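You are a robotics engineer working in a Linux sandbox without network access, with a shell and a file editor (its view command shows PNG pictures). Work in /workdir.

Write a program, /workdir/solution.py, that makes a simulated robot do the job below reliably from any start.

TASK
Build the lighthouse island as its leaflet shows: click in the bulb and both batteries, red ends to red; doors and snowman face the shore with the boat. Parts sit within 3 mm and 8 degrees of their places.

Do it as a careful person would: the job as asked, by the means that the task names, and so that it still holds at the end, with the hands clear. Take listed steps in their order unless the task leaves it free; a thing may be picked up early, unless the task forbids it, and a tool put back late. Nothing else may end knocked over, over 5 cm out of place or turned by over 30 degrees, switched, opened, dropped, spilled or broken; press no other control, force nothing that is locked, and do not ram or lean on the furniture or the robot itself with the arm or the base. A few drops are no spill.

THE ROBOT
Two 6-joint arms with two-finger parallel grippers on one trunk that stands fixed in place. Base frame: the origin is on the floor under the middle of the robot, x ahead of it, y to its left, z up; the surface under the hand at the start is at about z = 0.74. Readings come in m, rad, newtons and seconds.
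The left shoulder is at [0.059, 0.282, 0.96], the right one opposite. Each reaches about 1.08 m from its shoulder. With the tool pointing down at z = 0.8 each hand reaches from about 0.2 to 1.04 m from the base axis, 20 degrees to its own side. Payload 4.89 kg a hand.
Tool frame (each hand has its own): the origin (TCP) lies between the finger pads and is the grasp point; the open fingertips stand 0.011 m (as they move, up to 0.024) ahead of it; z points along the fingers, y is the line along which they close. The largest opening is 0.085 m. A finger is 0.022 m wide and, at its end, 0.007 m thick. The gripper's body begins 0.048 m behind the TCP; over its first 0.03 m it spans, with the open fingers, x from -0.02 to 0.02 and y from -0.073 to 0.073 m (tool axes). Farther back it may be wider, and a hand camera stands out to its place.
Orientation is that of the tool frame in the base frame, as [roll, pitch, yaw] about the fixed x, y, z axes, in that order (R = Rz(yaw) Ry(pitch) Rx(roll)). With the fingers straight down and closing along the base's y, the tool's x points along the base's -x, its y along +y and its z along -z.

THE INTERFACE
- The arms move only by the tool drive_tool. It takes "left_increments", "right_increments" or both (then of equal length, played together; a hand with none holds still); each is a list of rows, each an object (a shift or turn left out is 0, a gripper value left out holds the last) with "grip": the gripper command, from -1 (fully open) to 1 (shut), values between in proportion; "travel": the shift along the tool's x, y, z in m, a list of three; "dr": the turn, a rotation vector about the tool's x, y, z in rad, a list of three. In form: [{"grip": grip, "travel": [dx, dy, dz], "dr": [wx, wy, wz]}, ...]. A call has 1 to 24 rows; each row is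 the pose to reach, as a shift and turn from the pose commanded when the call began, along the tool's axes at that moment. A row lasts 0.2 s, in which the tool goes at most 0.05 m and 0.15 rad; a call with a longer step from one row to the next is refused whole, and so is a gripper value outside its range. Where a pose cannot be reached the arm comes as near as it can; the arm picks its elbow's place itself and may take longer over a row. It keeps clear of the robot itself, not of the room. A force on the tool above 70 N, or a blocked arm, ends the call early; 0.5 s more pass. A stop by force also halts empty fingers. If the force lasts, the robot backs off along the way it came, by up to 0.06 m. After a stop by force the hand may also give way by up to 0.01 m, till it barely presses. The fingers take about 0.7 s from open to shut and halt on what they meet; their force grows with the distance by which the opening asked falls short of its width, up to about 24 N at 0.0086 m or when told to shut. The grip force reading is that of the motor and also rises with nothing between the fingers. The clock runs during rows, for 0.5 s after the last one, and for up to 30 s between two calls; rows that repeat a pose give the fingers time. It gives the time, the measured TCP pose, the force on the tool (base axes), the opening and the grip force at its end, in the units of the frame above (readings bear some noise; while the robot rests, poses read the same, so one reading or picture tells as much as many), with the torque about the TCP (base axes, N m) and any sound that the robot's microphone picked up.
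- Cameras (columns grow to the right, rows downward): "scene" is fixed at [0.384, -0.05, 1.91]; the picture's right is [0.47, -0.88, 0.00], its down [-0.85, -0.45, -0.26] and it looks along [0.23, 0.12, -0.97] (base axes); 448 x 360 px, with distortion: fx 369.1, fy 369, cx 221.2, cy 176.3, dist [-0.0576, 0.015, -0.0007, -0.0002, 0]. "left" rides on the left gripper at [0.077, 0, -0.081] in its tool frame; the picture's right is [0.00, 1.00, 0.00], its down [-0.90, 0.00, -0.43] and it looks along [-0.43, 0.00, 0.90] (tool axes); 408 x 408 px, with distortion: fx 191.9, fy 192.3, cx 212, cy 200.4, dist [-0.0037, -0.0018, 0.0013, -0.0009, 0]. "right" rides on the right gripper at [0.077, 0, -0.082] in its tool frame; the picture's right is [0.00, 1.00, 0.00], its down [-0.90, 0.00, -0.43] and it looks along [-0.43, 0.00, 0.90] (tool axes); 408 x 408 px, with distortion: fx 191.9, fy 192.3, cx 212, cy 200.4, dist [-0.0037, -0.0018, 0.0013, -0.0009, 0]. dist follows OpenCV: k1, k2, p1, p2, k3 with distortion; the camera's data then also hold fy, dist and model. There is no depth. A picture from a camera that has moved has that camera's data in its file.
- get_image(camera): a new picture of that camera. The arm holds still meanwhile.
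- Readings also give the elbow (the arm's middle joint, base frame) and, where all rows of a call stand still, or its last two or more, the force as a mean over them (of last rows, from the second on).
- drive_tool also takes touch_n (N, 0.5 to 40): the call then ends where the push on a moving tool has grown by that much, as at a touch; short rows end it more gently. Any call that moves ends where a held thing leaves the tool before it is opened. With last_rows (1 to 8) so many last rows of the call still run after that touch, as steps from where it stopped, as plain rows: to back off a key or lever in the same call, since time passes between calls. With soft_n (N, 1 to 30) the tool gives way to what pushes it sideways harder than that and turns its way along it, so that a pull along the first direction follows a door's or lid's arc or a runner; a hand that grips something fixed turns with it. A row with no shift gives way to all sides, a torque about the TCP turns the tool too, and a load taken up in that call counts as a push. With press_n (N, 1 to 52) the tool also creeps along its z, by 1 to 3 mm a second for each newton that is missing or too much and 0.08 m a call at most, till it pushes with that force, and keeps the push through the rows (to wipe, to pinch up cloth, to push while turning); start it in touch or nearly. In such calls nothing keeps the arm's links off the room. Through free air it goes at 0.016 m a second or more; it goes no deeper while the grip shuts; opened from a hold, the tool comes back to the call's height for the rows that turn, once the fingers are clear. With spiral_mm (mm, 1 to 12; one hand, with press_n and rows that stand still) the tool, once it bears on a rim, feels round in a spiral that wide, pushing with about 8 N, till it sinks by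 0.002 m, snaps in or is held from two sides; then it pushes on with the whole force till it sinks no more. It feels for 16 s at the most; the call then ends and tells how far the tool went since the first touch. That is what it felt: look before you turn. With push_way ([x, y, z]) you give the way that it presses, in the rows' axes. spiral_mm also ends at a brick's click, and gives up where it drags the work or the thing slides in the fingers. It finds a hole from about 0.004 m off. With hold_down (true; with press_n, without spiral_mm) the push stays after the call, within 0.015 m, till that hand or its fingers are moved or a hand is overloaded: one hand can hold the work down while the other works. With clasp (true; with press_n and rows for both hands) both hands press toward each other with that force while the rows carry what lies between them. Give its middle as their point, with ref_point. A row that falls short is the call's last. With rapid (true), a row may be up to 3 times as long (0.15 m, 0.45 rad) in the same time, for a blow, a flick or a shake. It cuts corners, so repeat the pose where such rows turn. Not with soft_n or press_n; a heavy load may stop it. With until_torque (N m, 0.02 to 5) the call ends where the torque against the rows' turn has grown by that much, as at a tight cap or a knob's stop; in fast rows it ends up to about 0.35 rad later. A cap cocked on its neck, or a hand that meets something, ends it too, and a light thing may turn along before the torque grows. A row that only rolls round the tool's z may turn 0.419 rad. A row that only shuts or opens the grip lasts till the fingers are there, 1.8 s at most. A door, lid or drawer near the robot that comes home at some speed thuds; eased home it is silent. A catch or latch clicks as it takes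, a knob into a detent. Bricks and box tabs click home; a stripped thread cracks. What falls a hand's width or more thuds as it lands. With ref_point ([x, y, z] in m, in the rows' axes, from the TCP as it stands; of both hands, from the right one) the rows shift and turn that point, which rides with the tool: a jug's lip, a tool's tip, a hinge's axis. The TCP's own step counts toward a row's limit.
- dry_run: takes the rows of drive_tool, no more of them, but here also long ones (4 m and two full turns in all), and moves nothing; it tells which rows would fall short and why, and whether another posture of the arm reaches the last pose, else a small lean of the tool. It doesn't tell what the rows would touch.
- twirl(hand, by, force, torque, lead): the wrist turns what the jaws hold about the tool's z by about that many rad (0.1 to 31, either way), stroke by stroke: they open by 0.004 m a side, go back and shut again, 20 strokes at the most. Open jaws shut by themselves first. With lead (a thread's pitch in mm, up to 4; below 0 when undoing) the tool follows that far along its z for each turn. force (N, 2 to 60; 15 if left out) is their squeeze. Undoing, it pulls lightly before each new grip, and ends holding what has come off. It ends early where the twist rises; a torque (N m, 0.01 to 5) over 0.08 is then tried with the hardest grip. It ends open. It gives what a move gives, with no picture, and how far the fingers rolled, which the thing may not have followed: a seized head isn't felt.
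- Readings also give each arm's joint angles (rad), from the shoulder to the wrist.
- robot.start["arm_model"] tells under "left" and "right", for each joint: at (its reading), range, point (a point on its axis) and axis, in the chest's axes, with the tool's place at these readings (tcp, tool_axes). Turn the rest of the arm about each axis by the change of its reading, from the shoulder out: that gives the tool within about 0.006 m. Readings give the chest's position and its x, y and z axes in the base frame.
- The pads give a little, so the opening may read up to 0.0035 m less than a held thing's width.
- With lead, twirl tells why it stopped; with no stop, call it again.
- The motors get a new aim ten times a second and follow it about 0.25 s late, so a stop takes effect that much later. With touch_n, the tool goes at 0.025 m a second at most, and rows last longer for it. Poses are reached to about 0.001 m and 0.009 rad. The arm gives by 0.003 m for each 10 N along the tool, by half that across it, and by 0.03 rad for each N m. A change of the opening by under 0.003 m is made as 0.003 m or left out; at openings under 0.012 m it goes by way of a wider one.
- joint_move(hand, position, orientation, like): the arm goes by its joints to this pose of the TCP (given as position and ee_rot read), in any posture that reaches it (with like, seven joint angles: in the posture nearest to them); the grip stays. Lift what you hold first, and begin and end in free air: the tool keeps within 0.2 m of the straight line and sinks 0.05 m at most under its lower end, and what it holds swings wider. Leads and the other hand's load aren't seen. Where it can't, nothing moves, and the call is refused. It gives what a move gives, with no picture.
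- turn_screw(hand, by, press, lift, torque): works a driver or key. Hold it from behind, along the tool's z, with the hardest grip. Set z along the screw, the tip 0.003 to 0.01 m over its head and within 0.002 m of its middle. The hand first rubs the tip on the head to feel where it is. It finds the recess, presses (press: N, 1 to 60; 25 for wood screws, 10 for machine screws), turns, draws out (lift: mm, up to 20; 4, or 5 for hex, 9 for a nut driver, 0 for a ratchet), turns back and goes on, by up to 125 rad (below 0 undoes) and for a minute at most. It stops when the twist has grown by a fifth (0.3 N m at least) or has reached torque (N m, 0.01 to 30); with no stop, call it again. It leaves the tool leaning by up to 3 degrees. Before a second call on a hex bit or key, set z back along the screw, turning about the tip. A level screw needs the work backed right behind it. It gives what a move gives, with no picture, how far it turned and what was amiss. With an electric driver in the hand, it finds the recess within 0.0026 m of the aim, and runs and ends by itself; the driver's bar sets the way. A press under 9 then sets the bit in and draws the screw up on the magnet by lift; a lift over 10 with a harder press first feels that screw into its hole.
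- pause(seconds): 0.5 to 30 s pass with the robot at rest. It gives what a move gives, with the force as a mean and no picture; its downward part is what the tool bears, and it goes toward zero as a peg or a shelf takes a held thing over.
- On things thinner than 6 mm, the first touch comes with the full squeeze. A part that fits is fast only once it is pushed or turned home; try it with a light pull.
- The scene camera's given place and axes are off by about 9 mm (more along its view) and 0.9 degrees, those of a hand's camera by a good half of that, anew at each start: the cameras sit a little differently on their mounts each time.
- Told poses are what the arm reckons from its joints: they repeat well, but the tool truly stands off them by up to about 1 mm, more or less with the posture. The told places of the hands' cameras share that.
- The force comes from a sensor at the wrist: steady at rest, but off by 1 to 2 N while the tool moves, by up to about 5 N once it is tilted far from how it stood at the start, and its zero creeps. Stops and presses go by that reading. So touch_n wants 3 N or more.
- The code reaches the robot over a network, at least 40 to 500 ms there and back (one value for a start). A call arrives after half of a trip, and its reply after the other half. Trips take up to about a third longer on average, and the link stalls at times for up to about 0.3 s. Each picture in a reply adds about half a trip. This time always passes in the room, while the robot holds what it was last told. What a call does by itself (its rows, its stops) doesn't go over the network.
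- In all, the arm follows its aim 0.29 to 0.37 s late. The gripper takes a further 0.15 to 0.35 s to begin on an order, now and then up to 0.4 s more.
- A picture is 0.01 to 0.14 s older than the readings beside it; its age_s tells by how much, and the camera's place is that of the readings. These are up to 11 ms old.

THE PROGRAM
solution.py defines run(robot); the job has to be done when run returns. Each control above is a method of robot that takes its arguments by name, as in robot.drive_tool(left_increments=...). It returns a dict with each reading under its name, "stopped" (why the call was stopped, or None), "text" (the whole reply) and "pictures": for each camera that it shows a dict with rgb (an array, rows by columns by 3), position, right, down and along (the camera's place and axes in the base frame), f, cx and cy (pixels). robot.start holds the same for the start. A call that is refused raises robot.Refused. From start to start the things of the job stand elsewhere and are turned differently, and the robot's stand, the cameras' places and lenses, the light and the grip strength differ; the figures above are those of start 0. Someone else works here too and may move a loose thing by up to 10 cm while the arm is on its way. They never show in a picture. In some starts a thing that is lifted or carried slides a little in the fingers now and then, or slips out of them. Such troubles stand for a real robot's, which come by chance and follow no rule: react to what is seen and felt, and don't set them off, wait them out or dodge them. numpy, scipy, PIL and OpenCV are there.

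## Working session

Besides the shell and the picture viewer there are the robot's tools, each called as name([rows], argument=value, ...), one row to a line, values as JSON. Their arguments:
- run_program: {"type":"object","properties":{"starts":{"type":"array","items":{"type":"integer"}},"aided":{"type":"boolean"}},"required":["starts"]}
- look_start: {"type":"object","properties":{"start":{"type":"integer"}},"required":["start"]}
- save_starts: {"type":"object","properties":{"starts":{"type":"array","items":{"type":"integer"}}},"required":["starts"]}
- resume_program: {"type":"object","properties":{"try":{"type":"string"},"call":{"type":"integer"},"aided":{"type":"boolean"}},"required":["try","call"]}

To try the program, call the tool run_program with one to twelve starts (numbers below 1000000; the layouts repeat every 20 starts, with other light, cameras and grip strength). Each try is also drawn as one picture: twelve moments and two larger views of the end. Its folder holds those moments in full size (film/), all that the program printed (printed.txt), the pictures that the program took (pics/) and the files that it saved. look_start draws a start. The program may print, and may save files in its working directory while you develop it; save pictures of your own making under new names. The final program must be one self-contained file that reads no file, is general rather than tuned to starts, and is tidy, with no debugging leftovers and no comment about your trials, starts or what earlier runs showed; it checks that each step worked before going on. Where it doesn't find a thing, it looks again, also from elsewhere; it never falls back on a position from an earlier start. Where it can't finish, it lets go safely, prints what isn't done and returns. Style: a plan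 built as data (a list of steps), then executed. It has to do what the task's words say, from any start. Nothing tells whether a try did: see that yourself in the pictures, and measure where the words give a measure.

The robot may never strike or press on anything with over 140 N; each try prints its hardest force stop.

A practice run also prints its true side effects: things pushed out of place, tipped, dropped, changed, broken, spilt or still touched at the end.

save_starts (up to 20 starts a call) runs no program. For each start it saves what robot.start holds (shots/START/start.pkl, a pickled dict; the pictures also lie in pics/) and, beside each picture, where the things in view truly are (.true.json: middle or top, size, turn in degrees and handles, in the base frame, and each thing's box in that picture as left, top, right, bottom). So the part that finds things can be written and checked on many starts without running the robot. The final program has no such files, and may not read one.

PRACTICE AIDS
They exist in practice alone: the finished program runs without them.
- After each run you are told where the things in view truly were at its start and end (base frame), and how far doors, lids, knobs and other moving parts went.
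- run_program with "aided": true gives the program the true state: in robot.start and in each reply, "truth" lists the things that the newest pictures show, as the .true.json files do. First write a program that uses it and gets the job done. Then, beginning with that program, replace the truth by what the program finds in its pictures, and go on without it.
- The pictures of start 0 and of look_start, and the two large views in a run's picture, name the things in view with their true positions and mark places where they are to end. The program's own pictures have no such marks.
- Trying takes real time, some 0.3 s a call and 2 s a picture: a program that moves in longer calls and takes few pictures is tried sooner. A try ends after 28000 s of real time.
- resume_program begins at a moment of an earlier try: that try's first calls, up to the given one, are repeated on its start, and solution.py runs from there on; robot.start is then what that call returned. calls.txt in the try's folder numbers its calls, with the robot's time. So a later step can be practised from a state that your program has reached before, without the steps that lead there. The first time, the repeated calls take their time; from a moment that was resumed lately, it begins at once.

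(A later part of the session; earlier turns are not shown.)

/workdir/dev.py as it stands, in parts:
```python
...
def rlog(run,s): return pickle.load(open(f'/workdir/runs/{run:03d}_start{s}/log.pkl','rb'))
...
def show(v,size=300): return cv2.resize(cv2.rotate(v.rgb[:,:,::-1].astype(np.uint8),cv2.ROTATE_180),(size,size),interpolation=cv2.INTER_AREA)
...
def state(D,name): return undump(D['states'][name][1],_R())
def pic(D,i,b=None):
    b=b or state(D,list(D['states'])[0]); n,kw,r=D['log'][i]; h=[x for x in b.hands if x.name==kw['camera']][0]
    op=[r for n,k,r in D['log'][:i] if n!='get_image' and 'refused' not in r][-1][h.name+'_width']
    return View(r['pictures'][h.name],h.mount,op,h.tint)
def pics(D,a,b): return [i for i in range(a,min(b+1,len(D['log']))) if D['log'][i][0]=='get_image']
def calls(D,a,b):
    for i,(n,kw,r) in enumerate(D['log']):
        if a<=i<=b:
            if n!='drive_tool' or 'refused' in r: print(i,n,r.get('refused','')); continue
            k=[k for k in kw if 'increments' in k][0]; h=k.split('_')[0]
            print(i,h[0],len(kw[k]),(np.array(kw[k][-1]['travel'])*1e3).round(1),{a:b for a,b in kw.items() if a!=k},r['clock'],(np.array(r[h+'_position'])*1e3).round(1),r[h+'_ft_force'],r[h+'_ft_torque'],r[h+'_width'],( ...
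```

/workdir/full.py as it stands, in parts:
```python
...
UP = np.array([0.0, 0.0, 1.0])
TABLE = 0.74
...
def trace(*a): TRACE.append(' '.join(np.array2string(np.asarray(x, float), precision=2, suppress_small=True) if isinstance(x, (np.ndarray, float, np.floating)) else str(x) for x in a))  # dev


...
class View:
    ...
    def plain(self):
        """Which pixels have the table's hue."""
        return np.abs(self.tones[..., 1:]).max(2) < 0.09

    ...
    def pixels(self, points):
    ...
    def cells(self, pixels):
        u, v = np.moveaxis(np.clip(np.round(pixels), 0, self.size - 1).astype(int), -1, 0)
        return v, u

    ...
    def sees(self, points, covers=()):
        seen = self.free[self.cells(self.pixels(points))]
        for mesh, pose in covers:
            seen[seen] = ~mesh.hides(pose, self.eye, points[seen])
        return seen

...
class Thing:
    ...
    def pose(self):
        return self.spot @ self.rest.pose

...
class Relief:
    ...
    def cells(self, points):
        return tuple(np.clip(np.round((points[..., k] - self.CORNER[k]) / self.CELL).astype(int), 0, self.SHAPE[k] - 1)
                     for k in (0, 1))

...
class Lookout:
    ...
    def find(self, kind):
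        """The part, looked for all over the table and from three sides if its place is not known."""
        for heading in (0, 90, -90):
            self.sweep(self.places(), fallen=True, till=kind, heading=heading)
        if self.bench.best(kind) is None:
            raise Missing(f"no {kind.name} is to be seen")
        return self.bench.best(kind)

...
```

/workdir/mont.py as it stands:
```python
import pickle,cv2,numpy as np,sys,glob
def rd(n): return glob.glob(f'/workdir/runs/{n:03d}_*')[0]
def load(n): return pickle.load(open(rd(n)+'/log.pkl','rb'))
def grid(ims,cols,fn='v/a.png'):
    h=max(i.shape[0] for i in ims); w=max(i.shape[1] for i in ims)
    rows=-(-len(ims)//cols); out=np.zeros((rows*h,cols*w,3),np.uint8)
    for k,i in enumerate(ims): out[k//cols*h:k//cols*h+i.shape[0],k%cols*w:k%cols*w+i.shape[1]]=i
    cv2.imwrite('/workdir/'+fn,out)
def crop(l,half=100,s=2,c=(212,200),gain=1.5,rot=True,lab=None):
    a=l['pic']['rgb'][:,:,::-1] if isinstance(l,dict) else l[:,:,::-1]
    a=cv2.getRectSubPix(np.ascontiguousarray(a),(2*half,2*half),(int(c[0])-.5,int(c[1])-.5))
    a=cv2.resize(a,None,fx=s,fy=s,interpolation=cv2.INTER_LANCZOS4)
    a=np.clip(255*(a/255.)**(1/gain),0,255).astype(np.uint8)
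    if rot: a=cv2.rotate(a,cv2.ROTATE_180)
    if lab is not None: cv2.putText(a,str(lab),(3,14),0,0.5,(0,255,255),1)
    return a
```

run_program(starts=[0,1,2,3,4,5])

```text
start 0: the program ran to its end; ended at 596 s after 290 calls; force stops 0; side effects: none; picture: runs/019_start0/film.png
truly, at the start (base frame, m): island base middle [0.647, 0.071, 0.761], turned 45.0 degrees; widest tower ring middle [0.582, 0.404, 0.756], turned 0.0 degrees; wide tower ring middle [0.955, 0.421, 0.756], turned -16.0 degrees; medium tower ring middle [0.667, 0.463, 0.756], turned -157.0 degrees; narrow tower ring middle [0.507, 0.321, 0.756], turned -52.0 degrees; narrowest tower ring middle [0.85, 0.214, 0.756], turned 121.0 degrees; lighthouse gallery middle [0.763, 0.364, 0.75], turned 132.0 degrees; lantern pane middle [0.928, 0.318, 0.758], turned -45.0 degrees; lantern dome middle [0.843, 0.402, 0.757], turned 102.0 degrees; keeper cottage middle [0.64, -0.185, 0.759], turned 161.0 degrees; cottage roof middle [0.745, -0.168, 0.762], turned -97.0 degrees; palm trunk middle [0.919, -0.242, 0.776], turned 135.0 degrees; palm crown middle [0.659, -0.3, 0.754], turned -154.0 degrees; palm trunk middle [0.784, -0.371, 0.776], turned 171.0 degrees; palm crown middle [0.717, -0.404, 0.754], turned 94.0 degrees; little rowboat middle [0.867, -0.117, 0.753], turned 84.0 degrees
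truly, at the end (base frame, m): island base middle [0.647, 0.071, 0.761], turned 45.0 degrees; widest tower ring middle [0.584, 0.361, 0.756], turned 45.0 degrees; wide tower ring middle [0.521, 0.18, 0.756], turned -85.0 degrees; medium tower ring middle [0.521, 0.28, 0.756], turned -123.0 degrees; narrow tower ring middle [0.441, 0.14, 0.756], turned -55.0 degrees; narrowest tower ring middle [0.85, 0.214, 0.756], turned 121.0 degrees; lighthouse gallery middle [0.763, 0.364, 0.75], turned 132.0 degrees; lantern pane middle [0.481, -0.14, 0.758], turned -105.0 degrees; lantern dome middle [0.423, 0.265, 0.757], turned -18.0 degrees; keeper cottage middle [0.64, -0.185, 0.759], turned 161.0 degrees; cottage roof middle [0.745, -0.168, 0.762], turned -97.0 degrees; palm trunk middle [0.521, -0.26, 0.776], turned 105.0 degrees; palm crown middle [0.659, -0.3, 0.754], turned -154.0 degrees; palm trunk middle [0.784, -0.371, 0.776], turned 171.0 degrees; palm crown middle [0.717, -0.404, 0.754], turned 94.0 degrees; little rowboat middle [0.421, -0.24, 0.753], turned 31.0 degrees

start 1: the program ran to its end; ended at 582 s after 259 calls; force stops 0; side effects: lh lantern on the floor; lh dome on the floor; lh crown0 on the floor; picture: runs/019_start1/film.png
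truly, at the start (base frame, m): island base middle [0.522, 0.067, 0.761], turned 0.0 degrees; widest tower ring middle [0.558, 0.236, 0.756], turned 66.0 degrees; wide tower ring middle [0.738, 0.128, 0.756], turned -121.0 degrees; medium tower ring middle [0.876, 0.251, 0.756], turned 36.0 degrees; narrow tower ring middle [0.698, 0.235, 0.756], turned 157.0 degrees; narrowest tower ring middle [0.788, 0.337, 0.756], turned -3.0 degrees; lighthouse gallery middle [0.532, 0.325, 0.75], turned 7.0 degrees; lantern pane middle [0.614, 0.334, 0.758], turned 180.0 degrees; lantern dome middle [0.777, 0.267, 0.757], turned -85.0 degrees; keeper cottage middle [0.524, -0.387, 0.759], turned 170.0 degrees; cottage roof middle [0.854, -0.376, 0.762], turned 97.0 degrees; palm trunk middle [0.626, -0.165, 0.776], turned 110.0 degrees; palm crown middle [0.457, -0.22, 0.754], turned 125.0 degrees; palm trunk middle [0.492, -0.12, 0.776], turned 96.0 degrees; palm crown middle [0.583, -0.233, 0.754], turned 92.0 degrees; little rowboat middle [0.766, -0.266, 0.753], turned -6.0 degrees
truly, at the end (base frame, m):

start 2: the program ran to its end; ended at 659 s after 283 calls; force stops 0; side effects: lh lantern on the floor; picture: runs/019_start2/film.png
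truly, at the start (base frame, m): island base middle [0.617, -0.066, 0.761], turned -86.0 degrees; widest tower ring middle [0.426, -0.063, 0.756], turned -133.0 degrees; wide tower ring middle [0.674, 0.137, 0.756], turned -65.0 degrees; medium tower ring middle [0.467, 0.05, 0.756], turned 132.0 degrees; narrow tower ring middle [0.532, 0.131, 0.756], turned -48.0 degrees; narrowest tower ring middle [0.754, 0.345, 0.756], turned 21.0 degrees; lighthouse gallery middle [0.555, 0.239, 0.75], turned -15.0 degrees; lantern pane middle [0.432, 0.34, 0.758], turned 137.0 degrees; lantern dome middle [0.832, 0.245, 0.757], turned -131.0 degrees; keeper cottage middle [0.641, -0.275, 0.759], turned -26.0 degrees; cottage roof middle [0.634, -0.471, 0.762], turned 164.0 degrees; palm trunk middle [0.659, -0.374, 0.776], turned -156.0 degrees; palm crown middle [0.782, -0.48, 0.754], turned 139.0 degrees; palm trunk middle [0.84, -0.331, 0.776], turned 163.0 degrees; palm crown middle [0.378, -0.318, 0.754], turned 57.0 degrees; little rowboat middle [0.784, 0.137, 0.753], turned 23.0 degrees
truly, at the end (base frame, m): island base middle [0.617, -0.066, 0.761], turned -86.0 degrees; widest tower ring middle [0.426, -0.063, 0.756], turned -133.0 degrees; wide tower ring middle [0.42, 0.201, 0.756], turned -101.0 degrees; medium tower ring middle [0.622, 0.159, 0.756], turned 38.0 degrees; narrow tower ring middle [0.521, 0.139, 0.756], turned -23.0 degrees; narrowest tower ring middle [0.754, 0.345, 0.756], turned 21.0 degrees; lighthouse gallery middle [0.555, 0.239, 0.75], turned -15.0 degrees; lantern dome middle [0.463, 0.282, 0.757], turned 137.0 degrees; keeper cottage middle [0.641, -0.275, 0.759], turned -26.0 degrees; cottage roof middle [0.51, -0.258, 0.76],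 turned 21.0 degrees; palm trunk middle [0.498, -0.29, 0.775], turned -86.0 degrees; palm crown middle [0.782, -0.48, 0.754], turned 139.0 degrees; palm trunk middle [0.84, -0.331, 0.776], turned 163.0 degrees; palm crown middle [0.378, -0.318, 0.754], turned 57.0 degrees; little rowboat middle [0.64, 0.319, 0.753], turned 59.0 degrees; sand snowman middle [0.475, -0.191, 0.766], turned 32.0 degrees

start 3: the program ran to its end; ended at 591 s after 260 calls; force stops 1, the hardest at 97 N; side effects: none; picture: runs/019_start3/film.png
truly, at the start (base frame, m): island base middle [0.675, 0.01, 0.761], turned -90.0 degrees; widest tower ring middle [0.781, 0.391, 0.756], turned 85.0 degrees; wide tower ring middle [0.678, 0.319, 0.756], turned 15.0 degrees; medium tower ring middle [0.392, 0.296, 0.756], turned -147.0 degrees; narrow tower ring middle [0.409, 0.114, 0.756], turned -148.0 degrees; narrowest tower ring middle [0.924, 0.321, 0.756], turned -163.0 degrees; lighthouse gallery middle [0.811, 0.256, 0.75], turned 153.0 degrees; lantern pane middle [0.538, 0.101, 0.758], turned -170.0 degrees; lantern dome middle [0.67, 0.236, 0.757], turned 166.0 degrees; keeper cottage middle [0.853, -0.387, 0.759], turned 53.0 degrees; cottage roof middle [0.715, -0.393, 0.762], turned -113.0 degrees; palm trunk middle [0.538, -0.129, 0.776], turned -103.0 degrees; palm crown middle [0.905, -0.272, 0.754], turned -115.0 degrees; palm trunk middle [0.496, -0.035, 0.776], turned 133.0 degrees; palm crown middle [0.736, -0.28, 0.754], turned -57.0 degrees; little rowboat middle [0.812, -0.116, 0.753], turned 89.0 degrees
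truly, at the end (base frame, m): island base middle [0.675, 0.01, 0.761], turned -90.0 degrees; widest tower ring middle [0.581, 0.339, 0.756], turned 49.0 degrees; wide tower ring middle [0.501, 0.22, 0.756], turned -22.0 degrees; medium tower ring middle [0.392, 0.296, 0.756], turned -147.0 degrees; narrow tower ring middle [0.44, -0.34, 0.756], turned -144.0 degrees; narrowest tower ring middle [0.515, 0.406, 0.756], turned -19.0 degrees; lighthouse gallery middle [0.811, 0.256, 0.75], turned 153.0 degrees; lantern pane middle [0.538, 0.101, 0.758], turned -170.0 degrees; lantern dome middle [0.67, 0.236, 0.757], turned 166.0 degrees; keeper cottage middle [0.853, -0.387, 0.759], turned 53.0 degrees; cottage roof middle [0.516, -0.392, 0.762], turned -173.0 degrees; palm trunk middle [0.702, -0.401, 0.776], turned 171.0 degrees; palm crown middle [0.905, -0.272, 0.754], turned -115.0 degrees; palm trunk middle [0.496, -0.035, 0.776], turned 133.0 degrees; palm crown middle [0.736, -0.28, 0.754], turned -57.0 degrees; little rowboat middle [0.6, -0.22, 0.753], turned 120.0 degrees

start 4: the program ran to its end; ended at 751 s after 373 calls; force stops 0; side effects: lh ring2 on the floor; picture: runs/019_start4/film.png
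truly, at the start (base frame, m): island base middle [0.624, -0.064, 0.761], turned 16.0 degrees; widest tower ring middle [0.849, 0.262, 0.756], turned 71.0 degrees; wide tower ring middle [0.846, 0.158, 0.756], turned -57.0 degrees; medium tower ring middle [0.967, 0.282, 0.756], turned -15.0 degrees; narrow tower ring middle [0.591, 0.085, 0.756], turned -3.0 degrees; narrowest tower ring middle [0.691, 0.134, 0.756], turned 0.0 degrees; lighthouse gallery middle [0.636, 0.225, 0.75], turned 85.0 degrees; lantern pane middle [0.751, 0.246, 0.758], turned 31.0 degrees; lantern dome middle [0.833, 0.353, 0.757], turned -63.0 degrees; keeper cottage middle [0.534, -0.423, 0.759], turned 53.0 degrees; cottage roof middle [0.873, -0.191, 0.762], turned -105.0 degrees; palm trunk middle [0.664, -0.224, 0.776], turned 25.0 degrees; palm crown middle [0.679, -0.462, 0.754], turned -162.0 degrees; palm trunk middle [0.793, -0.423, 0.776], turned -180.0 degrees; palm crown middle [0.951, -0.381, 0.754], turned 95.0 degrees; little rowboat middle [0.734, -0.343, 0.753], turned -58.0 degrees
truly, at the end (base frame, m): island base middle [0.624, -0.064, 0.761], turned 16.0 degrees; widest tower ring middle [0.48, 0.24, 0.756], turned 79.0 degrees; wide tower ring middle [0.561, 0.341, 0.756], turned -74.0 degrees; medium tower ring middle [-0.063, 0.46, 0.023], turned -75.0 degrees; narrow tower ring middle [0.54, 0.12, 0.756], turned -19.0 degrees; narrowest tower ring middle [0.489, -0.266, 0.759], turned 16.0 degrees; lighthouse gallery middle [0.636, 0.225, 0.75], turned 85.0 degrees; lantern pane middle [0.751, 0.246, 0.758], turned 31.0 degrees; lantern dome middle [0.833, 0.353, 0.757], turned -63.0 degrees; keeper cottage middle [0.534, -0.423, 0.759], turned 53.0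 degrees; cottage roof middle [0.436, -0.292, 0.76], turned -94.0 degrees; palm trunk middle [0.664, -0.224, 0.776], turned 25.0 degrees; palm crown middle [0.679, -0.462, 0.754], turned -162.0 degrees; palm trunk middle [0.793, -0.423, 0.776], turned -180.0 degrees; palm crown middle [0.951, -0.381, 0.754], turned 95.0 degrees; little rowboat middle [0.557, -0.254, 0.752], turned -118.0 degrees

start 5: the program ran to its end; ended at 653 s after 304 calls; force stops 0; side effects: lh ring2 on the floor; lh ring4 on the floor; lh lantern on the floor; picture: runs/019_start5/film.png
truly, at the start (base frame, m): island base middle [0.574, -0.126, 0.761], turned -19.0 degrees; widest tower ring middle [0.694, 0.193, 0.756], turned -62.0 degrees; wide tower ring middle [0.796, 0.163, 0.756], turned 126.0 degrees; medium tower ring middle [0.715, 0.285, 0.756], turned 151.0 degrees; narrow tower ring middle [0.533, 0.07, 0.756], turned -122.0 degrees; narrowest tower ring middle [0.572, 0.245, 0.756], turned 16.0 degrees; lighthouse gallery middle [0.655, 0.087, 0.75], turned 56.0 degrees; lantern pane middle [0.986, 0.269, 0.758], turned -66.0 degrees; lantern dome middle [0.802, 0.001, 0.757], turned -5.0 degrees; keeper cottage middle [0.632, -0.302, 0.759], turned -177.0 degrees; cottage roof middle [0.65, -0.547, 0.762], turned -178.0 degrees; palm trunk middle [0.712, -0.321, 0.776], turned -164.0 degrees; palm crown middle [0.552, -0.413, 0.754], turned -76.0 degrees; palm trunk middle [0.868, -0.472, 0.776], turned 80.0 degrees; palm crown middle [0.794, -0.471, 0.754], turned 60.0 degrees; little rowboat middle [0.761, -0.378, 0.753], turned -145.0 degrees
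truly, at the end (base frame, m): island base middle [0.574, -0.126, 0.761], turned -19.0 degrees; widest tower ring middle [0.561, 0.241, 0.756], turned -170.0 degrees; wide tower ring middle [0.796, 0.163, 0.756], turned 126.0 degrees; medium tower ring middle [1.173, 1.079, 0.023], turned -79.0 degrees; narrow tower ring middle [0.533, 0.07, 0.756], turned -122.0 degrees; lighthouse gallery middle [0.624, 0.006, 0.75], turned 54.0 degrees; lantern dome middle [0.802, 0.001, 0.757], turned -5.0 degrees; keeper cottage middle [0.632, -0.302, 0.759], turned -177.0 degrees; cottage roof middle [0.384, -0.355, 0.76], turned -108.0 degrees; palm trunk middle [0.439, 0.182, 0.776], turned 68.0 degrees; palm crown middle [0.554, -0.413, 0.754], turned -75.0 degrees; palm trunk middle [0.868, -0.472, 0.776], turned 80.0 degrees; palm crown middle [0.794, -0.471, 0.754], turned 60.0 degrees; little rowboat middle [0.761, -0.378, 0.753], turned -145.0 degrees; sand snowman middle [0.511, 0.295, 0.766], turned -146.0 degrees; beacon bulb middle [0.835, 0.059, 0.747], turned -31.0 degrees
```

```bash
cd /workdir; cat > tb.sh <<'E'
#!/bin/bash
for d in runs/$(printf %03d $1)_start${2:-*}; do echo "-- ${d##*_}"; awk '/^    \[pic/{p=$2;next} /^TUMBLE/{printf "\n%s #%s",$0,p;next} /^thing/{printf " |r%s s%s #%s",$2,$NF,p} /^route/{printf " L%s>t%s",$5,$6} /^restage/{printf " RESTAGE"} /^RESULT/{printf " => %s #%s",$2,p} /^TROUBLE|SLID|Error/{printf " <%s #%s>",$0,p} /^gripped/{w=$0; sub(/ \[.*/,"",w); sub(/.* /,"",w); printf " g%s",w} END{print ""}' $d/trace.txt | tr -s ' ' | sed 's/TUMBLE //; s/TROUBLE//g' | cut -c1-330 | grep -v '^ *g[0-9.]*$'; done
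E
chmod +x tb.sh; ./tb.sh 19
```

```text
-- start0
pane 85 0.01 [0.41 0.16] #54 |r1 s0.54 #60 L-52.>t0. g32.8 => upright #76 g42.8
narrow ring 95 0.01 [0.55 0.21] #82 |r1 s0.61 #87 L-60.>t0. g43.2 => upright #102 g56.2
widest ring 95 0.01 [0.5 0.26] #107 |r1 s0.52 #112 L-52.>t0. g57.2 => upright #127 g12.2
back palm trunk 80 0.01 [ 0.49 -0.34] #135 |r1 s0.51 #142 L-52.>t0. g13. => upright #157 g50.8
wide ring 130 0.04 [0.46 0.27] #163 |r2 s0.65 #168 L-42.>t95. g51.8 |r1 s0.61 #183 L-52.>t0. g52.6 => upright #198 g11.5
dome 110 0.01 [0.41 0.39] #203 |r1 s0.58 #208 L40.>t15. g39.2 => upright #223 g58.7
boat 75 0.01 [ 0.51 -0.4 ] #229 |r1 s0.48 #234 L-42.>t0. g59. => upright #249 g46.4
medium ring 130 0.04 [0.43 0.4 ] #255 |r2 s0.65 #260 L-42.>t95. g48.2 |r1 s0.45 #275 L-60.>t0. g47.9 => upright #290
-- start1
pane 85 0.01 [0.4 0.39] #54 => lost #65 g51.4
wide ring 110 0.01 [0.41 0.23] #70 |r2 s0.64 #75 L-42.>t95. g52.2 < SLID 0.17 [ -0.7 -12.56 0. ] #88> |r2 s0.63 #96 L-42.>t95. < the wide ring is not as it was seen #98> |r2 s0.65 #100 L-42.>t95. g52.8 |r2 s0.62 #121 L-42.>t95. g52.8 |r2 s0.62 #142 L-42.>t95. g52.2 |r2 s0.64 #162 L-42.>t95. g53.2 => gave #183 <! the gallery is n
back palm crown 120 0.04 [0.51 0.38] #190 => lost #202 g16.1 <! the roof slipped out of the fingers #208> g12.9
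back palm trunk 80 0.01 [ 0.41 -0.22] #215 |r1 s0.52 #220 L-52.>t0. g12.9 => upright #235 g47.3 <! the medium ring slipped out of the fingers #241> g11.9
dome 110 0.01 [0.65 0.39] #248 => lost #259
-- start2
roof 100 0.01 [ 0.51 -0.26] #53 => lost #65 g58.8
boat 75 0.01 [0.55 0.41] #71 |r1 s0.37 #76 L-30.>t0. g58.8 => upright #91 g52.
wide ring 120 0.04 [0.41 0.2 ] #96 |r2 s0.63 #101 L-42.>t95. < the wide ring is not as it was seen #103> |r2 s0.65 #105 L-42.>t95. g52. |r1 s0.68 #121 L-52.>t0. g52.8 => upright #138 g46.4
medium ring 130 0.04 [0.54 0.41] #143 |r2 s0.6 #148 L-42.>t95. g48.8 |r1 s0.46 #163 L30.>t0. g48. => upright #179 g33.2
pane 85 0.01 [0.52 0.39] #184 => lost #195 g42.8
narrow ring 95 0.01 [0.51 0.37] #200 |r1 s0.59 #205 L-52.>t0. g44. => upright #220 g12.8
back palm trunk 80 0.01 [ 0.48 -0.27] #226 => lost #237 g11.6
dome 110 0.01 [0.43 0.35] #243 |r1 s0.57 #248 L40.>t15. g39.2 |r1 s0.53 #268 L40.>t15. g39.2 => upright #283
-- start3
roof 100 0.01 [ 0.5 -0.33] #53 => lost #64 g38.1
narrowest ring 130 0.04 [0.52 0.23] #70 |r3 s0.54 #75 L40.>t30. g39.9 => upright #90 g43.2 <! the right hand was stopped on its way: stopped in row 24 (right hand): the force on the tool passed its limit at 97 N (the readings are from after the stop); the commanded pose is now the measured one #96> < SLID 0.01 [ -1.91 -0.77 -12.
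widest ring 95 0.01 [0.51 0.25] #131 |r1 s0.44 #136 L-60.>t0. g57.3 => upright #151 g12.3
back palm trunk 80 0.01 [ 0.56 -0.29] #157 |r1 s0.56 #162 L-60.>t0. g12.9 => upright #177 g58.8
boat 75 0.01 [ 0.57 -0.31] #182 |r1 s0.39 #187 L-42.>t0. g58.8 => upright #202 g51.6
wide ring 120 0.04 [0.51 0.21] #208 |r2 s0.59 #213 L-52.>t95. g53.1 |r1 s0.6 #228 L30.>t0. g53.1 < the place for the wide ring cannot be seen #234> |r1 s0.55 #244 L-52.>t0. g52.5 => upright #260
-- start4
widest ring 95 0.01 [0.51 0.31] #54 |r1 s0.56 #59 L-52.>t0. g57.2 |r1 s0.51 #75 L-52.>t0. g57.2 => upright #90 g46.7
medium ring 130 0.04 [0.51 0.38] #95 => lost #106 g51.7
wide ring 120 0.04 [0.51 0.37] #111 |r2 s0.66 #116 L-42.>t95. g52.1 |r2 s0.64 #141 L-42.>t95. g52.1 |r2 s0.61 #164 L-42.>t95. g52.1 |r2 s0.67 #187 L-42.>t95. g52.1 |r2 s0.65 #210 L-42.>t95. g52.1 |r2 s0.65 #233 L-42.>t95. g52.1 => gave #256 g42.8
narrow ring 95 0.01 [0.43 0.07] #261 |r1 s0.62 #266 L-60.>t0. g44.1 => upright #281 g16.
roof 100 0.01 [ 0.44 -0.25] #289 => lost #300 g58.7
boat 75 0.01 [ 0.55 -0.26] #305 => lost #316 g38.4
narrowest ring 110 0.01 [0.42 0.07] #322 |r3 s0.6 #327 L-60.>t30. g39.1 < the place for the narrowest ring cannot be seen #336> < the place for the narrowest ring cannot be seen #340> < the left hand does not get where it should #346> < the left hand does not get where it should #346> < the left hand does not get where it should
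-- start5
medium ring 130 0.04 [0.51 0.38] #54 => lost #65 <! the gallery is not as it was seen #67> g15.9
roof 100 0.01 [ 0.4 -0.35] #73 => lost #84 g12.4
back palm trunk 80 0.01 [ 0.39 -0.38] #89 |r1 s0.49 #98 L-52.>t0. g13.2 => upright #115 g33.5
pane 85 0.01 [0.5 0.37] #120 |r1 s0.35 #125 L-42.>t0. < the pane is not as it was seen #127> => upright #129 g38.1
narrowest ring 130 0.04 [0.51 0.38] #134 => lost #145 g18.4
snowman 85 0.01 [ 0.44 -0.29] #151 |r1 s0.52 #156 L-52.>t0. g18.9 |r1 s0.33 #175 L30.>t0. < the snowman is not as it was seen #178> => lost #187 g55.6
widest ring 95 0.01 [0.55 0.23] #193 |r1 s0.42 #198 L-52.>t0. g57.2 |r1 s0.4 #220 L-52.>t0. g57.2 |r1 s0.44 #242 L-52.>t0. g56.4 |r1 s0.43 #265 L-52.>t0. g56.7 < the widest ring slipped out of the fingers #270> |r2 s0.65 #274 L-42.>t95. < the fingers met something beside the widest ring #276> |r2 s0.67 #279 L-42.>t95. g57.2 => g
```

```bash
cd /workdir && seg(){ sed 's/^    \[pic \([0-9]*\) \(.\).*/#\1\2/' runs/$(printf %03d $1)_start$2/trace.txt | tr -s ' ' | awk '/^#/{printf "%s ",$0;next}{print}' | awk -v a=$3 -v b=$4 '{if(match($0,/#[0-9]+[lr] [^#]*$/)){p=substr($0,RSTART+1)+0}} p>=a&&p<=b' | cut -c1-170; }; declare -f seg > seg.sh; seg 19 4 116 165; echo; seg 19 5 198 222; echo; seg 19 3 90 125;  echo; seg 19 5 66 67; seg 19 1 183 186; echo; seg 19 4 327 350 | head -20
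```

```text
#116l thing 2 [0.54 0.38 0.74] 0.66
route left 5.39 -0. -42. 95. 14.
#118l refind wide ring 0.63 [ 0.04 -0.12] 0.
gripped wide ring 52.1 [-0.1 -0.22 0.34] [ 1.8 -0.3 4.1]
#121l held [-0.02 -0.35 0. ] 0.86
#123l load 0.78
#125l load 0.93
#127l load 0.91
#129l load 0.92
#131l load 0.91
#133l load 0.92
put down wide ring [0.56 0.34] -0.49 -41.83 [ 3. -0.1 5. ]
#137l #141l thing 2 [0.56 0.34 0.74] 0.64
route left 5.37 -0. -42. 95. 14.
#143l refind wide ring 0.63 [-0.17 0.18] 0.
gripped wide ring 52.1 [ 0.37 0.22 -0.27] [2. 0.3 4.5]
#146l held [-0.06 -0.33 0. ] 0.85
#148l load 0.81
#150l load 0.93
#152l load 0.93
#154l load 0.92
#156l load 0.93
put down wide ring [0.56 0.34] -0.46 -42. [ 1.4 -0.2 4.7]
#160l #164l thing 2 [0.56 0.34 0.74] 0.61
route left 5.37 -0. -42. 95. 14.

#198l thing 1 [0.56 0.23 0.74] 0.42
route left 5.91 31.11 -52. 0. 14.
#200l refind widest ring 0.59 [-0.75 -0.07] -1.38
others [(0, 0.26), (2, 0.17)]
gripped widest ring 57.2 [0.37 0.17 0.65] [-0.1 0.8 5.3]
#203l held [-0.18 -0.05 0.4 ] 0.79
#205l load 0.83
#207l load 0.8
#209l load 0.87
#211l load 0.41
#213l load 0.43
put down widest ring [0.56 0.24] 0.97 -52.08 [0.7 0.4 3.4]
#216l #220l thing 1 [0.56 0.24 0.74] 0.4
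route left 5.9 28.96 -52. 0. 14.
#222l refind widest ring 0.53 [ 0.05 -0.58] -1.1
others [(0, 0.22), (2, 0.17)]
gripped widest ring 57.2 [ 0.19 0.44 -0.45] [0.9 0.6 2.5]

#86l #90l RESULT upright narrowest ring 1 [0.51 0.41] 0.72
== narrow ring 90
#93r refind narrow ring 0.54 [-0.91 0.37] 0.
others [(1, 0.1), (2, 0.09)]
gripped narrow ring 43.2 [ 1.1 -0.58 -0.53] [0.9 0.4 0.9]
#96r held [ 0.33 -0.22 0. ] 0.78
TROUBLE! the right hand was stopped on its way: stopped in row 24 (right hand): the force on the tool passed its limit at 97 N (the readings are from after the stop); the
#99r load 0.38
 SLID 0.01 [ -1.91 -0.77 -12.32]
#101r load 0.19
lag 0 [-1.85 -1.08 -6.15] [-0.02 -0.4 0.07]
lag 1 [-1.74 -0.78 -6.07] [-0.15 -0.4 0.07]
lag 2 [-0.7 0.72 -5.1 ] [-0.32 0. 0.07]
#105r load 0.32
lag 0 [ 2.47 0.88 12.44] [ 0.19 0.52 -0.06]
lag 1 [ 2.55 0.78 12.33] [ 0.19 0.52 -0.06]
#109r load 0.16
 SLID 0.17 [-0.87 6.56 -7.14]
#111r load 0.86
put down narrow ring [ 0.44 -0.34] -0.57 0.4 [0.3 0.3 0.7]
#115r #119r == medium ring 119
lag 0 [-28.16 -69.79 -21.34] [ 0.14 4.81 -0.31]
lag 1 [-28.87 -70.09 -21.24] [ 0. 4.7 -0.26]
lag 2 [-28.8 -70.09 -21.3 ] [-0.04 4.81 -0.3 ]
TROUBLE! the right hand does not get where it should
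== widest ring 122
lag 0 [ 3.54 -0.25 0.94] [-0.32 -0.4 -0.04]
lag 1 [ 3.54 -0.25 0.94] [-0.21 -0.4 -0.03]
lag 0 [0.84 0.35 1.82] [-0.14 0.12 -0.3 ]

#67l refind gallery 0. [-0.64 1.08] 0.
TROUBLE! the gallery is not as it was seen
== roof 67
#179l #183l RESULT gave up wide ring
== gallery 183
#185l refind gallery 0. [0.54 0.73] 0.
TROUBLE! the gallery is not as it was seen
== back palm crown 185

#327l thing 3 [0.42 0.06 0.74] 0.6
route left 6.4 -84.66 -60. 30. 14.
#329l refind narrowest ring 0.55 [-0.55 0.49] -1.34
others [(0, 0.37), (1, 0.35), (2, 0.26)]
gripped narrowest ring 39.1 [-0.36 -0.01 -0.22] [-1.7 -3.2 4. ]
#332l held [-0.35 -0.24 0.04] 0.66
#334l load 0.76
#336l load 0.06
TROUBLE the place for the narrowest ring cannot be seen
#338l load 0.06
#340l load 0.06
TROUBLE the place for the narrowest ring cannot be seen
#342l load 0.07
#346l load 0.08
lag 0 [ 94.79 -53.21 88.99] [-0.01 0.22 0.25]
lag 1 [ 94.79 -53.11 88.99] [-0.01 0.22 0.25]
lag 2 [ 94.7 -53.11 89.04] [-0.01 0.22 0.25]
TROUBLE the left hand does not get where it should
lag 0 [ 74.58 -13.24 54.31] [-0.01 0.22 0.25]
lag 1 [ 74.58 -13.24 54.31] [-0.01 0.22 0.25]
```

```bash
cd /workdir && cat > t35.py <<'E'
from dev import *
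out=[]
for r,s,ii in ((19,4,(123,125,334,336)),(19,5,(205,207,67)),(19,3,(96,99,101)),(19,1,(185,88))):
    D=rlog(r,s); b=state(D,'end')
    for i in ii:
        a=show(pic(D,i,b),300); cv2.putText(a,f'{s}#{i}',(3,14),0,0.5,(255,255,255),1); out.append(a)
grid(out,4)
D=rlog(19,3); calls(D,97,104); print(D['log'][97][2]['text'][:900])
D=rlog(19,4); calls(D,333,336);calls(D,347,348); print(D['log'][347][2]['text'][:400])
E
python t35.py
```

```text
97 r 24 [-123.9 -460.9   42.1] {} 217.9 [ 532.4 -344.4  801.9] [-1.1, 1.2, 3.9] [0.06, -0.07, 0.0] 0.0432 stopped in row 24 (right hand): the force on the tool passed 
98 r 17 [  3.7  10.8 -10.5] {} 222.6 [ 544.9 -339.   808.7] [0.0, -0.1, 0.4] [-0.03, 0.04, 0.01] 0.0429  
99 get_image 
100 r 8 [-48.5 -60.   25.2] {} 226.0 [ 599.4 -398.6  801.4] [-0.2, 0.6, -0.1] [-0.11, -0.03, -0.02] 0.0432  
101 get_image 
102 r 8 [ 79.3  -0.1 -10.5] {} 229.3 [ 520.5 -400.6  807.8] [0.9, -2.2, 15.5] [-0.03, -0.04, -0.03] 0.0432  
103 r 1 [0. 0. 0.] {} 230.5 [ 520.4 -400.3  807.7] [0.8, -1.1, 15.1] [-0.02, 0.0, -0.03] 0.0432  
104 r 2 [1.8 0.8 6.1] {} 231.9 [ 519.5 -398.8  806.6] [-1.2, -0.2, 27.4] [0.36, -0.01, 0.02] 0.0432  
clock: 217.9
left_position: [0.3602, 0.5197, 1.0298]
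left_ee_rot: [-3.14, -0.004, -3.138]
left_ft_force: [-0.9, -0.2, 0.3]
left_ft_torque: [0.04, -0.1, 0.01]
left_width: 0.0849
left_finger_force: 0.0
left_joint angles: [-0.756, -0.487, 0.0, 2.22, 1.73, 1.573, -0.752]
left_elbow: [-0.0801, 0.279, 1.3358]
right_position: [0.5324, -0.3444, 0.8019]
right_ee_rot: [3.109, -1.288, 2.655]
right_ft_force: [-1.1, 1.2, 3.9]
right_ft_torque: [0.06, -0.07, 0.0]
right_width: 0.0432
right_finger_force: 27.2
right_joint angles: [-0.26, 0.911, 0.0, 1.37, 1.002, 1.319, 0.065]
right_elbow: [0.3859, -0.4991, 1.2212]
right joints allow a turn about the tool's z of: [2.967, -2.967]
chest position: [-0.0001, 0.0002, 0.9599]
chest axes: [[1.0, 0.0, 0.0001], [0.0, 1.0, -0.0001], [-0.0001, 0.0001, 1.0]]
stops so far: 1, the hardest at 97 N
stopped in row 24 (right hand): the force on the tool passed its limit at 
333 l 19 [ -99.4   16.4 -286.1] {} 673.9 [ 456.5 -252.5  827.1] [-2.9, -0.7, -1.2] [-0.28, -0.46, 0.22] 0.0391  
334 get_image 
335 l 22 [17.  35.3 56.5] {} 679.5 [ 499.4 -257.3  773.2] [1.8, -0.5, 4.5] [0.27, -0.22, -0.12] 0.0388  
336 get_image 
347 l 13 [ -70.2   59.5 -121. ] {} 703.9 [ 499.3 -267.   810.8] [-4.3, -1.8, -4.5] [0.11, -0.85, 0.14] 0.0388  
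348 l 1 [0. 0. 0.] {} 704.9 [ 499.3 -267.1  810.8] [-4.1, -1.8, -4.6] [0.1, -0.85, 0.15] 0.0388  
clock: 703.9
left_position: [0.4993, -0.267, 0.8108]
left_ee_rot: [-3.138, -1.049, -0.002]
left_ft_force: [-4.3, -1.8, -4.5]
left_ft_torque: [0.11, -0.85, 0.14]
left_width: 0.0388
left_finger_force: 24.7
left_joint angles: [1.063, 1.082, 0.0, 1.332, 3.114, 2.431, -2.41]
left_elbow: [0.2361, 0.0889, 1.16]
left hand out of reach, approached as far as the arm can: row 4 (row 4: the arm would meet the
```

View /workdir/v/a.png

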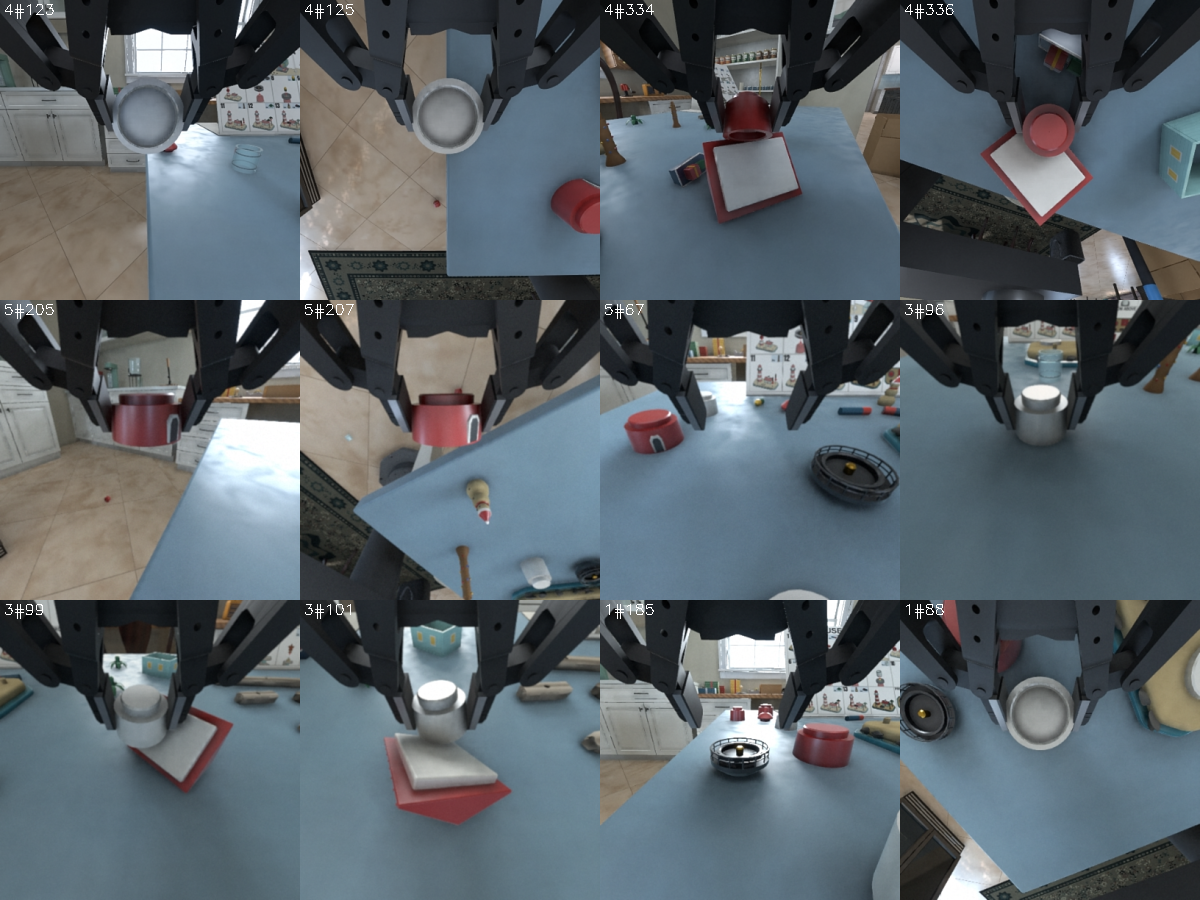

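```bash
cd /workdir && cat > t37.py <<'E'
from dev import *
import os
G=np.mgrid[0.1:1.3:0.01,-0.7:0.8:0.01,0:1].reshape(3,-1).T+TABLE*UP; out=[]
for d in sorted(glob.glob('runs/01[789]_start*')):
    r,s=int(d[5:8]),int(d.split('start')[1])
    if r==18: continue
    D=pickle.load(open(d+'/log.pkl','rb'))
    try: b=state(D,list(D['states'])[0])
    except Exception as e: continue
    n=list(D['states'].values())[0][0]; yes=np.zeros(len(G)); no=np.zeros(len(G))
    for i in pics(D,0,n):
        v=pic(D,i,b); ok=v.sees(G)&((G-v.eye)@v.pose[:3,2]>0.1)&(np.linalg.norm(G-v.eye,axis=1)<0.6); p=v.plain[v.cells(v.pixels(G))]; yes+=ok&p; no+=ok&~p
    M=(yes>no).reshape(120,-1); S=(yes+no>0).reshape(120,-1)
    ys=np.flatnonzero(M[35:70].mean(0)>0.5)*0.01-0.7; xs=np.flatnonzero(M[:,45:100].mean(1)>0.4)*0.01+0.1
    L=np.array([t.spot[:2,3] for t in b.bench.loose])
    print(r,s,'left %.2f near %.2f (seen from %.2f) far %.2f'%(ys.max(),xs.min(),np.flatnonzero(S[:,45:100].mean(1)>.4).min()*.01+.1,xs.max()),'leaflet',b.bench.leaflet[:2,3].round(2),'parts',L.min(0).round(2),L.max(0).round(2))
E
python t37.py
```

```text
17 10 left 0.44 near 0.30 (seen from 0.28) far 0.88 leaflet [ 0.89 -0.05] parts [ 0.48 -0.43] [0.95 0.37]
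17 12 left 0.44 near 0.30 (seen from 0.27) far 0.88 leaflet [0.88 0.01] parts [ 0.46 -0.4 ] [0.93 0.39]
17 13 left 0.44 near 0.30 (seen from 0.27) far 0.89 leaflet [ 0.9 -0.1] parts [ 0.43 -0.41] [0.91 0.4 ]
17 14 left 0.34 near 0.35 (seen from 0.27) far 0.93 leaflet [ 0.93 -0.1 ] parts [ 0.51 -0.46] [1.05 0.3 ]
17 15 left 0.44 near 0.30 (seen from 0.28) far 0.89 leaflet [0.9  0.01] parts [ 0.44 -0.42] [0.93 0.41]
17 16 left 0.44 near 0.30 (seen from 0.28) far 0.89 leaflet [ 0.88 -0.07] parts [ 0.47 -0.35] [1.   0.39]
17 17 left 0.44 near 0.30 (seen from 0.28) far 0.88 leaflet [0.88 0.01] parts [ 0.49 -0.44] [0.93 0.37]
17 18 left 0.44 near 0.30 (seen from 0.28) far 0.88 leaflet [0.89 0.01] parts [ 0.44 -0.41] [1.01 0.42]
17 19 left 0.44 near 0.30 (seen from 0.27) far 0.85 leaflet [ 0.85 -0.07] parts [ 0.44 -0.44] [0.91 0.43]
17 7 left 0.39 near 0.25 (seen from 0.24) far 0.82 leaflet [ 0.83 -0.05] parts [ 0.4  -0.46] [0.91 0.34]
17 8 left 0.39 near 0.27 (seen from 0.27) far 0.77 leaflet [ 0.78 -0.04] parts [ 0.33 -0.52] [0.89 0.32]
17 9 left 0.49 near 0.35 (seen from 0.27) far 0.93 leaflet [0.94 0.08] parts [ 0.44 -0.4 ] [0.93 0.43]
19 0 left 0.49 near 0.35 (seen from 0.27) far 0.93 leaflet [0.94 0.06] parts [ 0.5  -0.41] [0.96 0.46]
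19 1 left 0.39 near 0.26 (seen from 0.26) far 0.83 leaflet [ 0.83 -0.02] parts [ 0.46 -0.39] [0.88 0.34]
19 2 left 0.39 near 0.28 (seen from 0.28) far 0.84 leaflet [ 0.84 -0.06] parts [ 0.38 -0.48] [0.84 0.35]
19 3 left 0.44 near 0.30 (seen from 0.28) far 0.89 leaflet [0.88 0.02] parts [ 0.39 -0.39] [0.92 0.39]
19 4 left 0.39 near 0.35 (seen from 0.28) far 0.94 leaflet [ 0.95 -0.03] parts [ 0.53 -0.46] [0.97 0.35]
19 5 left 0.34 near 0.35 (seen from 0.28) far 0.91 leaflet [ 0.91 -0.14] parts [ 0.53 -0.55] [1.03 0.28]
```

```bash
cd /workdir && python - <<'E'
from dev import *
D=rlog(19,4); t=D['log'][347][2]['text']; print(t[t.index('left hand out'):][:500])
for i in (333,335,337,339,341,343,344,345): 
    r=D['log'][i][2]; print(i,r['left_position'],r['left_ee_rot'],r['left_joint angles'] if 'left_joint angles' in r else '', r['text'][r['text'].find('left hand out'):][:200] if 'left hand out' in r['text'] else '')
D=rlog(19,3)
for i in (120,): t=D['log'][i][2]['text']; print(t[t.index('right hand out'):][:400]); r=D['log'][i][2]; print(r['right_position'],r['right_ee_rot'],r['right_joint angles'])
import re
C=Counter()
for d in glob.glob('runs/01[789]_start*'):
    D=pickle.load(open(d+'/log.pkl','rb'))
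    for n,k,r in D['log']:
        if n=='drive_tool' and 'out of reach' in r.get('text',''): C[d[5:],re.sub(r'\d+','N',r['text'].split('as far as the arm can')[1][:90])]+=1
for k,v in C.items(): print(k,v)
E
. ./seg.sh; seg 19 2 226 237; seg 19 4 305 316; seg 19 5 120 129; seg 19 5 156 187; seg 19 2 101 105;  seg 19 2 248 268;
```

```text
left hand out of reach, approached as far as the arm can: row 4 (row 4: the arm would meet the other arm; short by 0.019 m and 0.0 rad)
right_position: [0.3608, -0.5194, 1.0307]
right_ee_rot: [-3.14, -0.002, -3.138]
right_ft_force: [-0.1, 0.2, -0.3]
right_ft_torque: [-0.02, 0.02, 0.05]
right_width: 0.0844
right_finger_force: 0.1
right_joint angles: [-0.754, -0.49, 0.0, 2.22, 1.731, 1.573, -0.757]
right_elbow: [-0.081, -0.278, 1.335]
left joints allow a turn about the tool's z of: [0.524, -5.411]
333 [0.4565, -0.2525, 0.8271] [-3.14, 0.737, 2.093] [0.817, 0.787, 0.0, 1.735, 3.246, 1.414, -0.173] 
335 [0.4994, -0.2573, 0.7732] [3.128, -1.044, -2.599] [0.585, 1.197, 0.0, 0.791, 1.337, 0.684, 0.801] 
337 [0.4992, -0.2572, 0.7729] [3.128, -1.044, -2.601] [0.586, 1.197, 0.0, 0.794, 1.34, 0.684, 0.801] 
339 [0.5803, -0.2105, 0.7742] [3.135, -1.042, -2.086] [0.449, 1.047, 0.0, 1.26, 2.18, 0.534, 1.428] 
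341 [0.4996, -0.2378, 0.7726] [-3.138, -1.049, -2.615] [0.564, 1.161, 0.0, 0.871, 1.36, 0.691, 0.768] 
343 [0.5021, 0.1509, 1.0118] [-3.142, -0.109, 2.815] [0.286, 0.126, 0.0, 1.752, 1.77, 1.576, -0.04] 
344 [0.514, -0.2612, 0.7748] [-3.138, -1.051, -0.001] [1.04, 1.154, 0.0, 1.304, 3.178, 2.419, -2.438] 
345 [0.514, -0.2611, 0.7747] [-3.14, -1.051, 0.0] [1.04, 1.154, 0.0, 1.304, 3.178, 2.417, -2.438] 
right hand out of reach, approached as far as the arm can: row 14 (row 14: the arm would meet the other arm; short by 0.016 m and 0.017 rad)
right joints allow a turn about the tool's z of: [1.92, -4.014]
chest position: [-0.0, 0.0002, 0.9599]
chest axes: [[1.0, 0.0001, 0.0], [-0.0001, 1.0, -0.0001], [0.0, 0.0001, 1.0]]
stops so far: 1, the hardest at 97 N
[0.3848, 0.2267, 0.844] [-3.135, 0.649, -3.135] [1.101, 0.726, 0.0, 1.616, 2.672, 2.142, 0.998]
('019_start4', ': row N (row N: the arm would meet the other arm; short by N.N m and N.N rad)\nright_posi') 8
('019_start3', ': row N (row N: the arm would meet the other arm; short by N.N m and N.N rad)\nright ') 1
('019_start3', ': row N (row N: the arm would meet the other arm; short by N.N m and N.N rad)\nright joi') 1
#226r held [-0.05 0.1 0. ] 0.8
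TUMBLE back palm trunk 80 0.01 [ 0.48 -0.27]
#231r #233r #235r #237r RESULT lost back palm trunk
== dome 237
#305r held [-0.82 -0.01 -0.08] 0.88
TUMBLE boat 75 0.01 [ 0.55 -0.26]
#310r #312r #314r #316r RESULT lost boat
== narrowest ring 316
#120l held [-0.24 -0.03 0. ] 0.65
TUMBLE pane 85 0.01 [0.5 0.37]
#125l thing 1 [0.83 0.33 0.74] 0.35
route left 6.2 89.28 -42. 0. 14.
#127l refind pane 0.1 [-0.4 -0.19] 0.9
TROUBLE the pane is not as it was seen
#129l RESULT upright pane 1 [ 1.03 -0.38] 0.39
== narrowest ring 129
#156r thing 1 [ 0.47 -0.31 0.74] 0.52
route right 6.18 -25.72 -52. 0. 14.
#158r refind snowman 0.54 [-0.02 -0.17] -0.15
others [(0, 0.22)]
gripped snowman 18.9 [ 0.44 -0.8 0.49] [ 1.1 2.4 -0.1]
#161r held [ 0.14 0.08 -0.49] 0.78
#164r load 0.79
put down snowman [0.52 0.3 ] -3.51 48.42 [ 3. -0.3 2.3]
#168r lag 0 [-0.28 0.65 -1.82] [ 0.09 -0. -0.09]
lag 1 [-0.38 0.55 -1.92] [0.09 0. 0.02]
#175l thing 1 [ 0.66 -0.11 0.76] 0.33
route left 12.08 -166.31 30. 0. 14.
lag 0 [-1.73 0.07 -0.33] [0.06 0.21 0.15]
#178l refind snowman 0.14 [-0.02 -3.29] 0.18
TROUBLE the snowman is not as it was seen
#181r #183r #185r #187r RESULT lost snowman
== widest ring 187
#101l thing 2 [0.45 0.18 0.74] 0.63
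route left 5.43 -45. -42. 95. 14.
#103l refind wide ring 0. [ 0.3 -2.3] 0.
TROUBLE the wide ring is not as it was seen
#105l thing 2 [0.45 0.12 0.74] 0.65
route left 5.73 -90. -42. 95. 14.
#248l thing 1 [0.45 0.35 0.74] 0.57
route left 10.28 -149.32 40. 15. 14.
#250l refind dome 0.46 [1.65 0.2 ] -1.27
others [(0, 0.24)]
gripped dome 39.2 [ 0.4 0.35 -0.08] [-0.5 1. 0. ]
#253l held [0.24 0.14 0.32] 0.72
#256l load 0.82
#258l load 0.78
#260l load 0.76
put down dome [0.46 0.36] -0.99 39.82 [-0.3 1. 2.9]
#264l #268l thing 1 [0.46 0.36 0.74] 0.53
route left 8.34 30.68 40. 15. 14.
```

```bash
cd /workdir && cat > t35.py <<'E'
from dev import *
out=[]
for r,s,ii in ((19,2,(231,233)),(19,4,(310,312)),(19,5,(168,175,181,183)),(19,1,(196,)),(19,2,(59,)),(19,0,(72,76))):
    D=rlog(r,s); b=state(D,'end')
    for i in ii:
        i=[k for k in pics(D,i,i+3)][0]
        a=show(pic(D,i,b),330); cv2.putText(a,f'{s}#{i}',(3,14),0,0.5,(255,255,255),1); out.append(a)
grid(out,4)
E
python t35.py
```

```text
Traceback (most recent call last):
  File "/workdir/t35.py", line 6, in <module>
    i=[k for k in pics(D,i,i+3)][0]
      ~~~~~~~~~~~~~~~~~~~~~~~~~~^^^
IndexError: list index out of range
```

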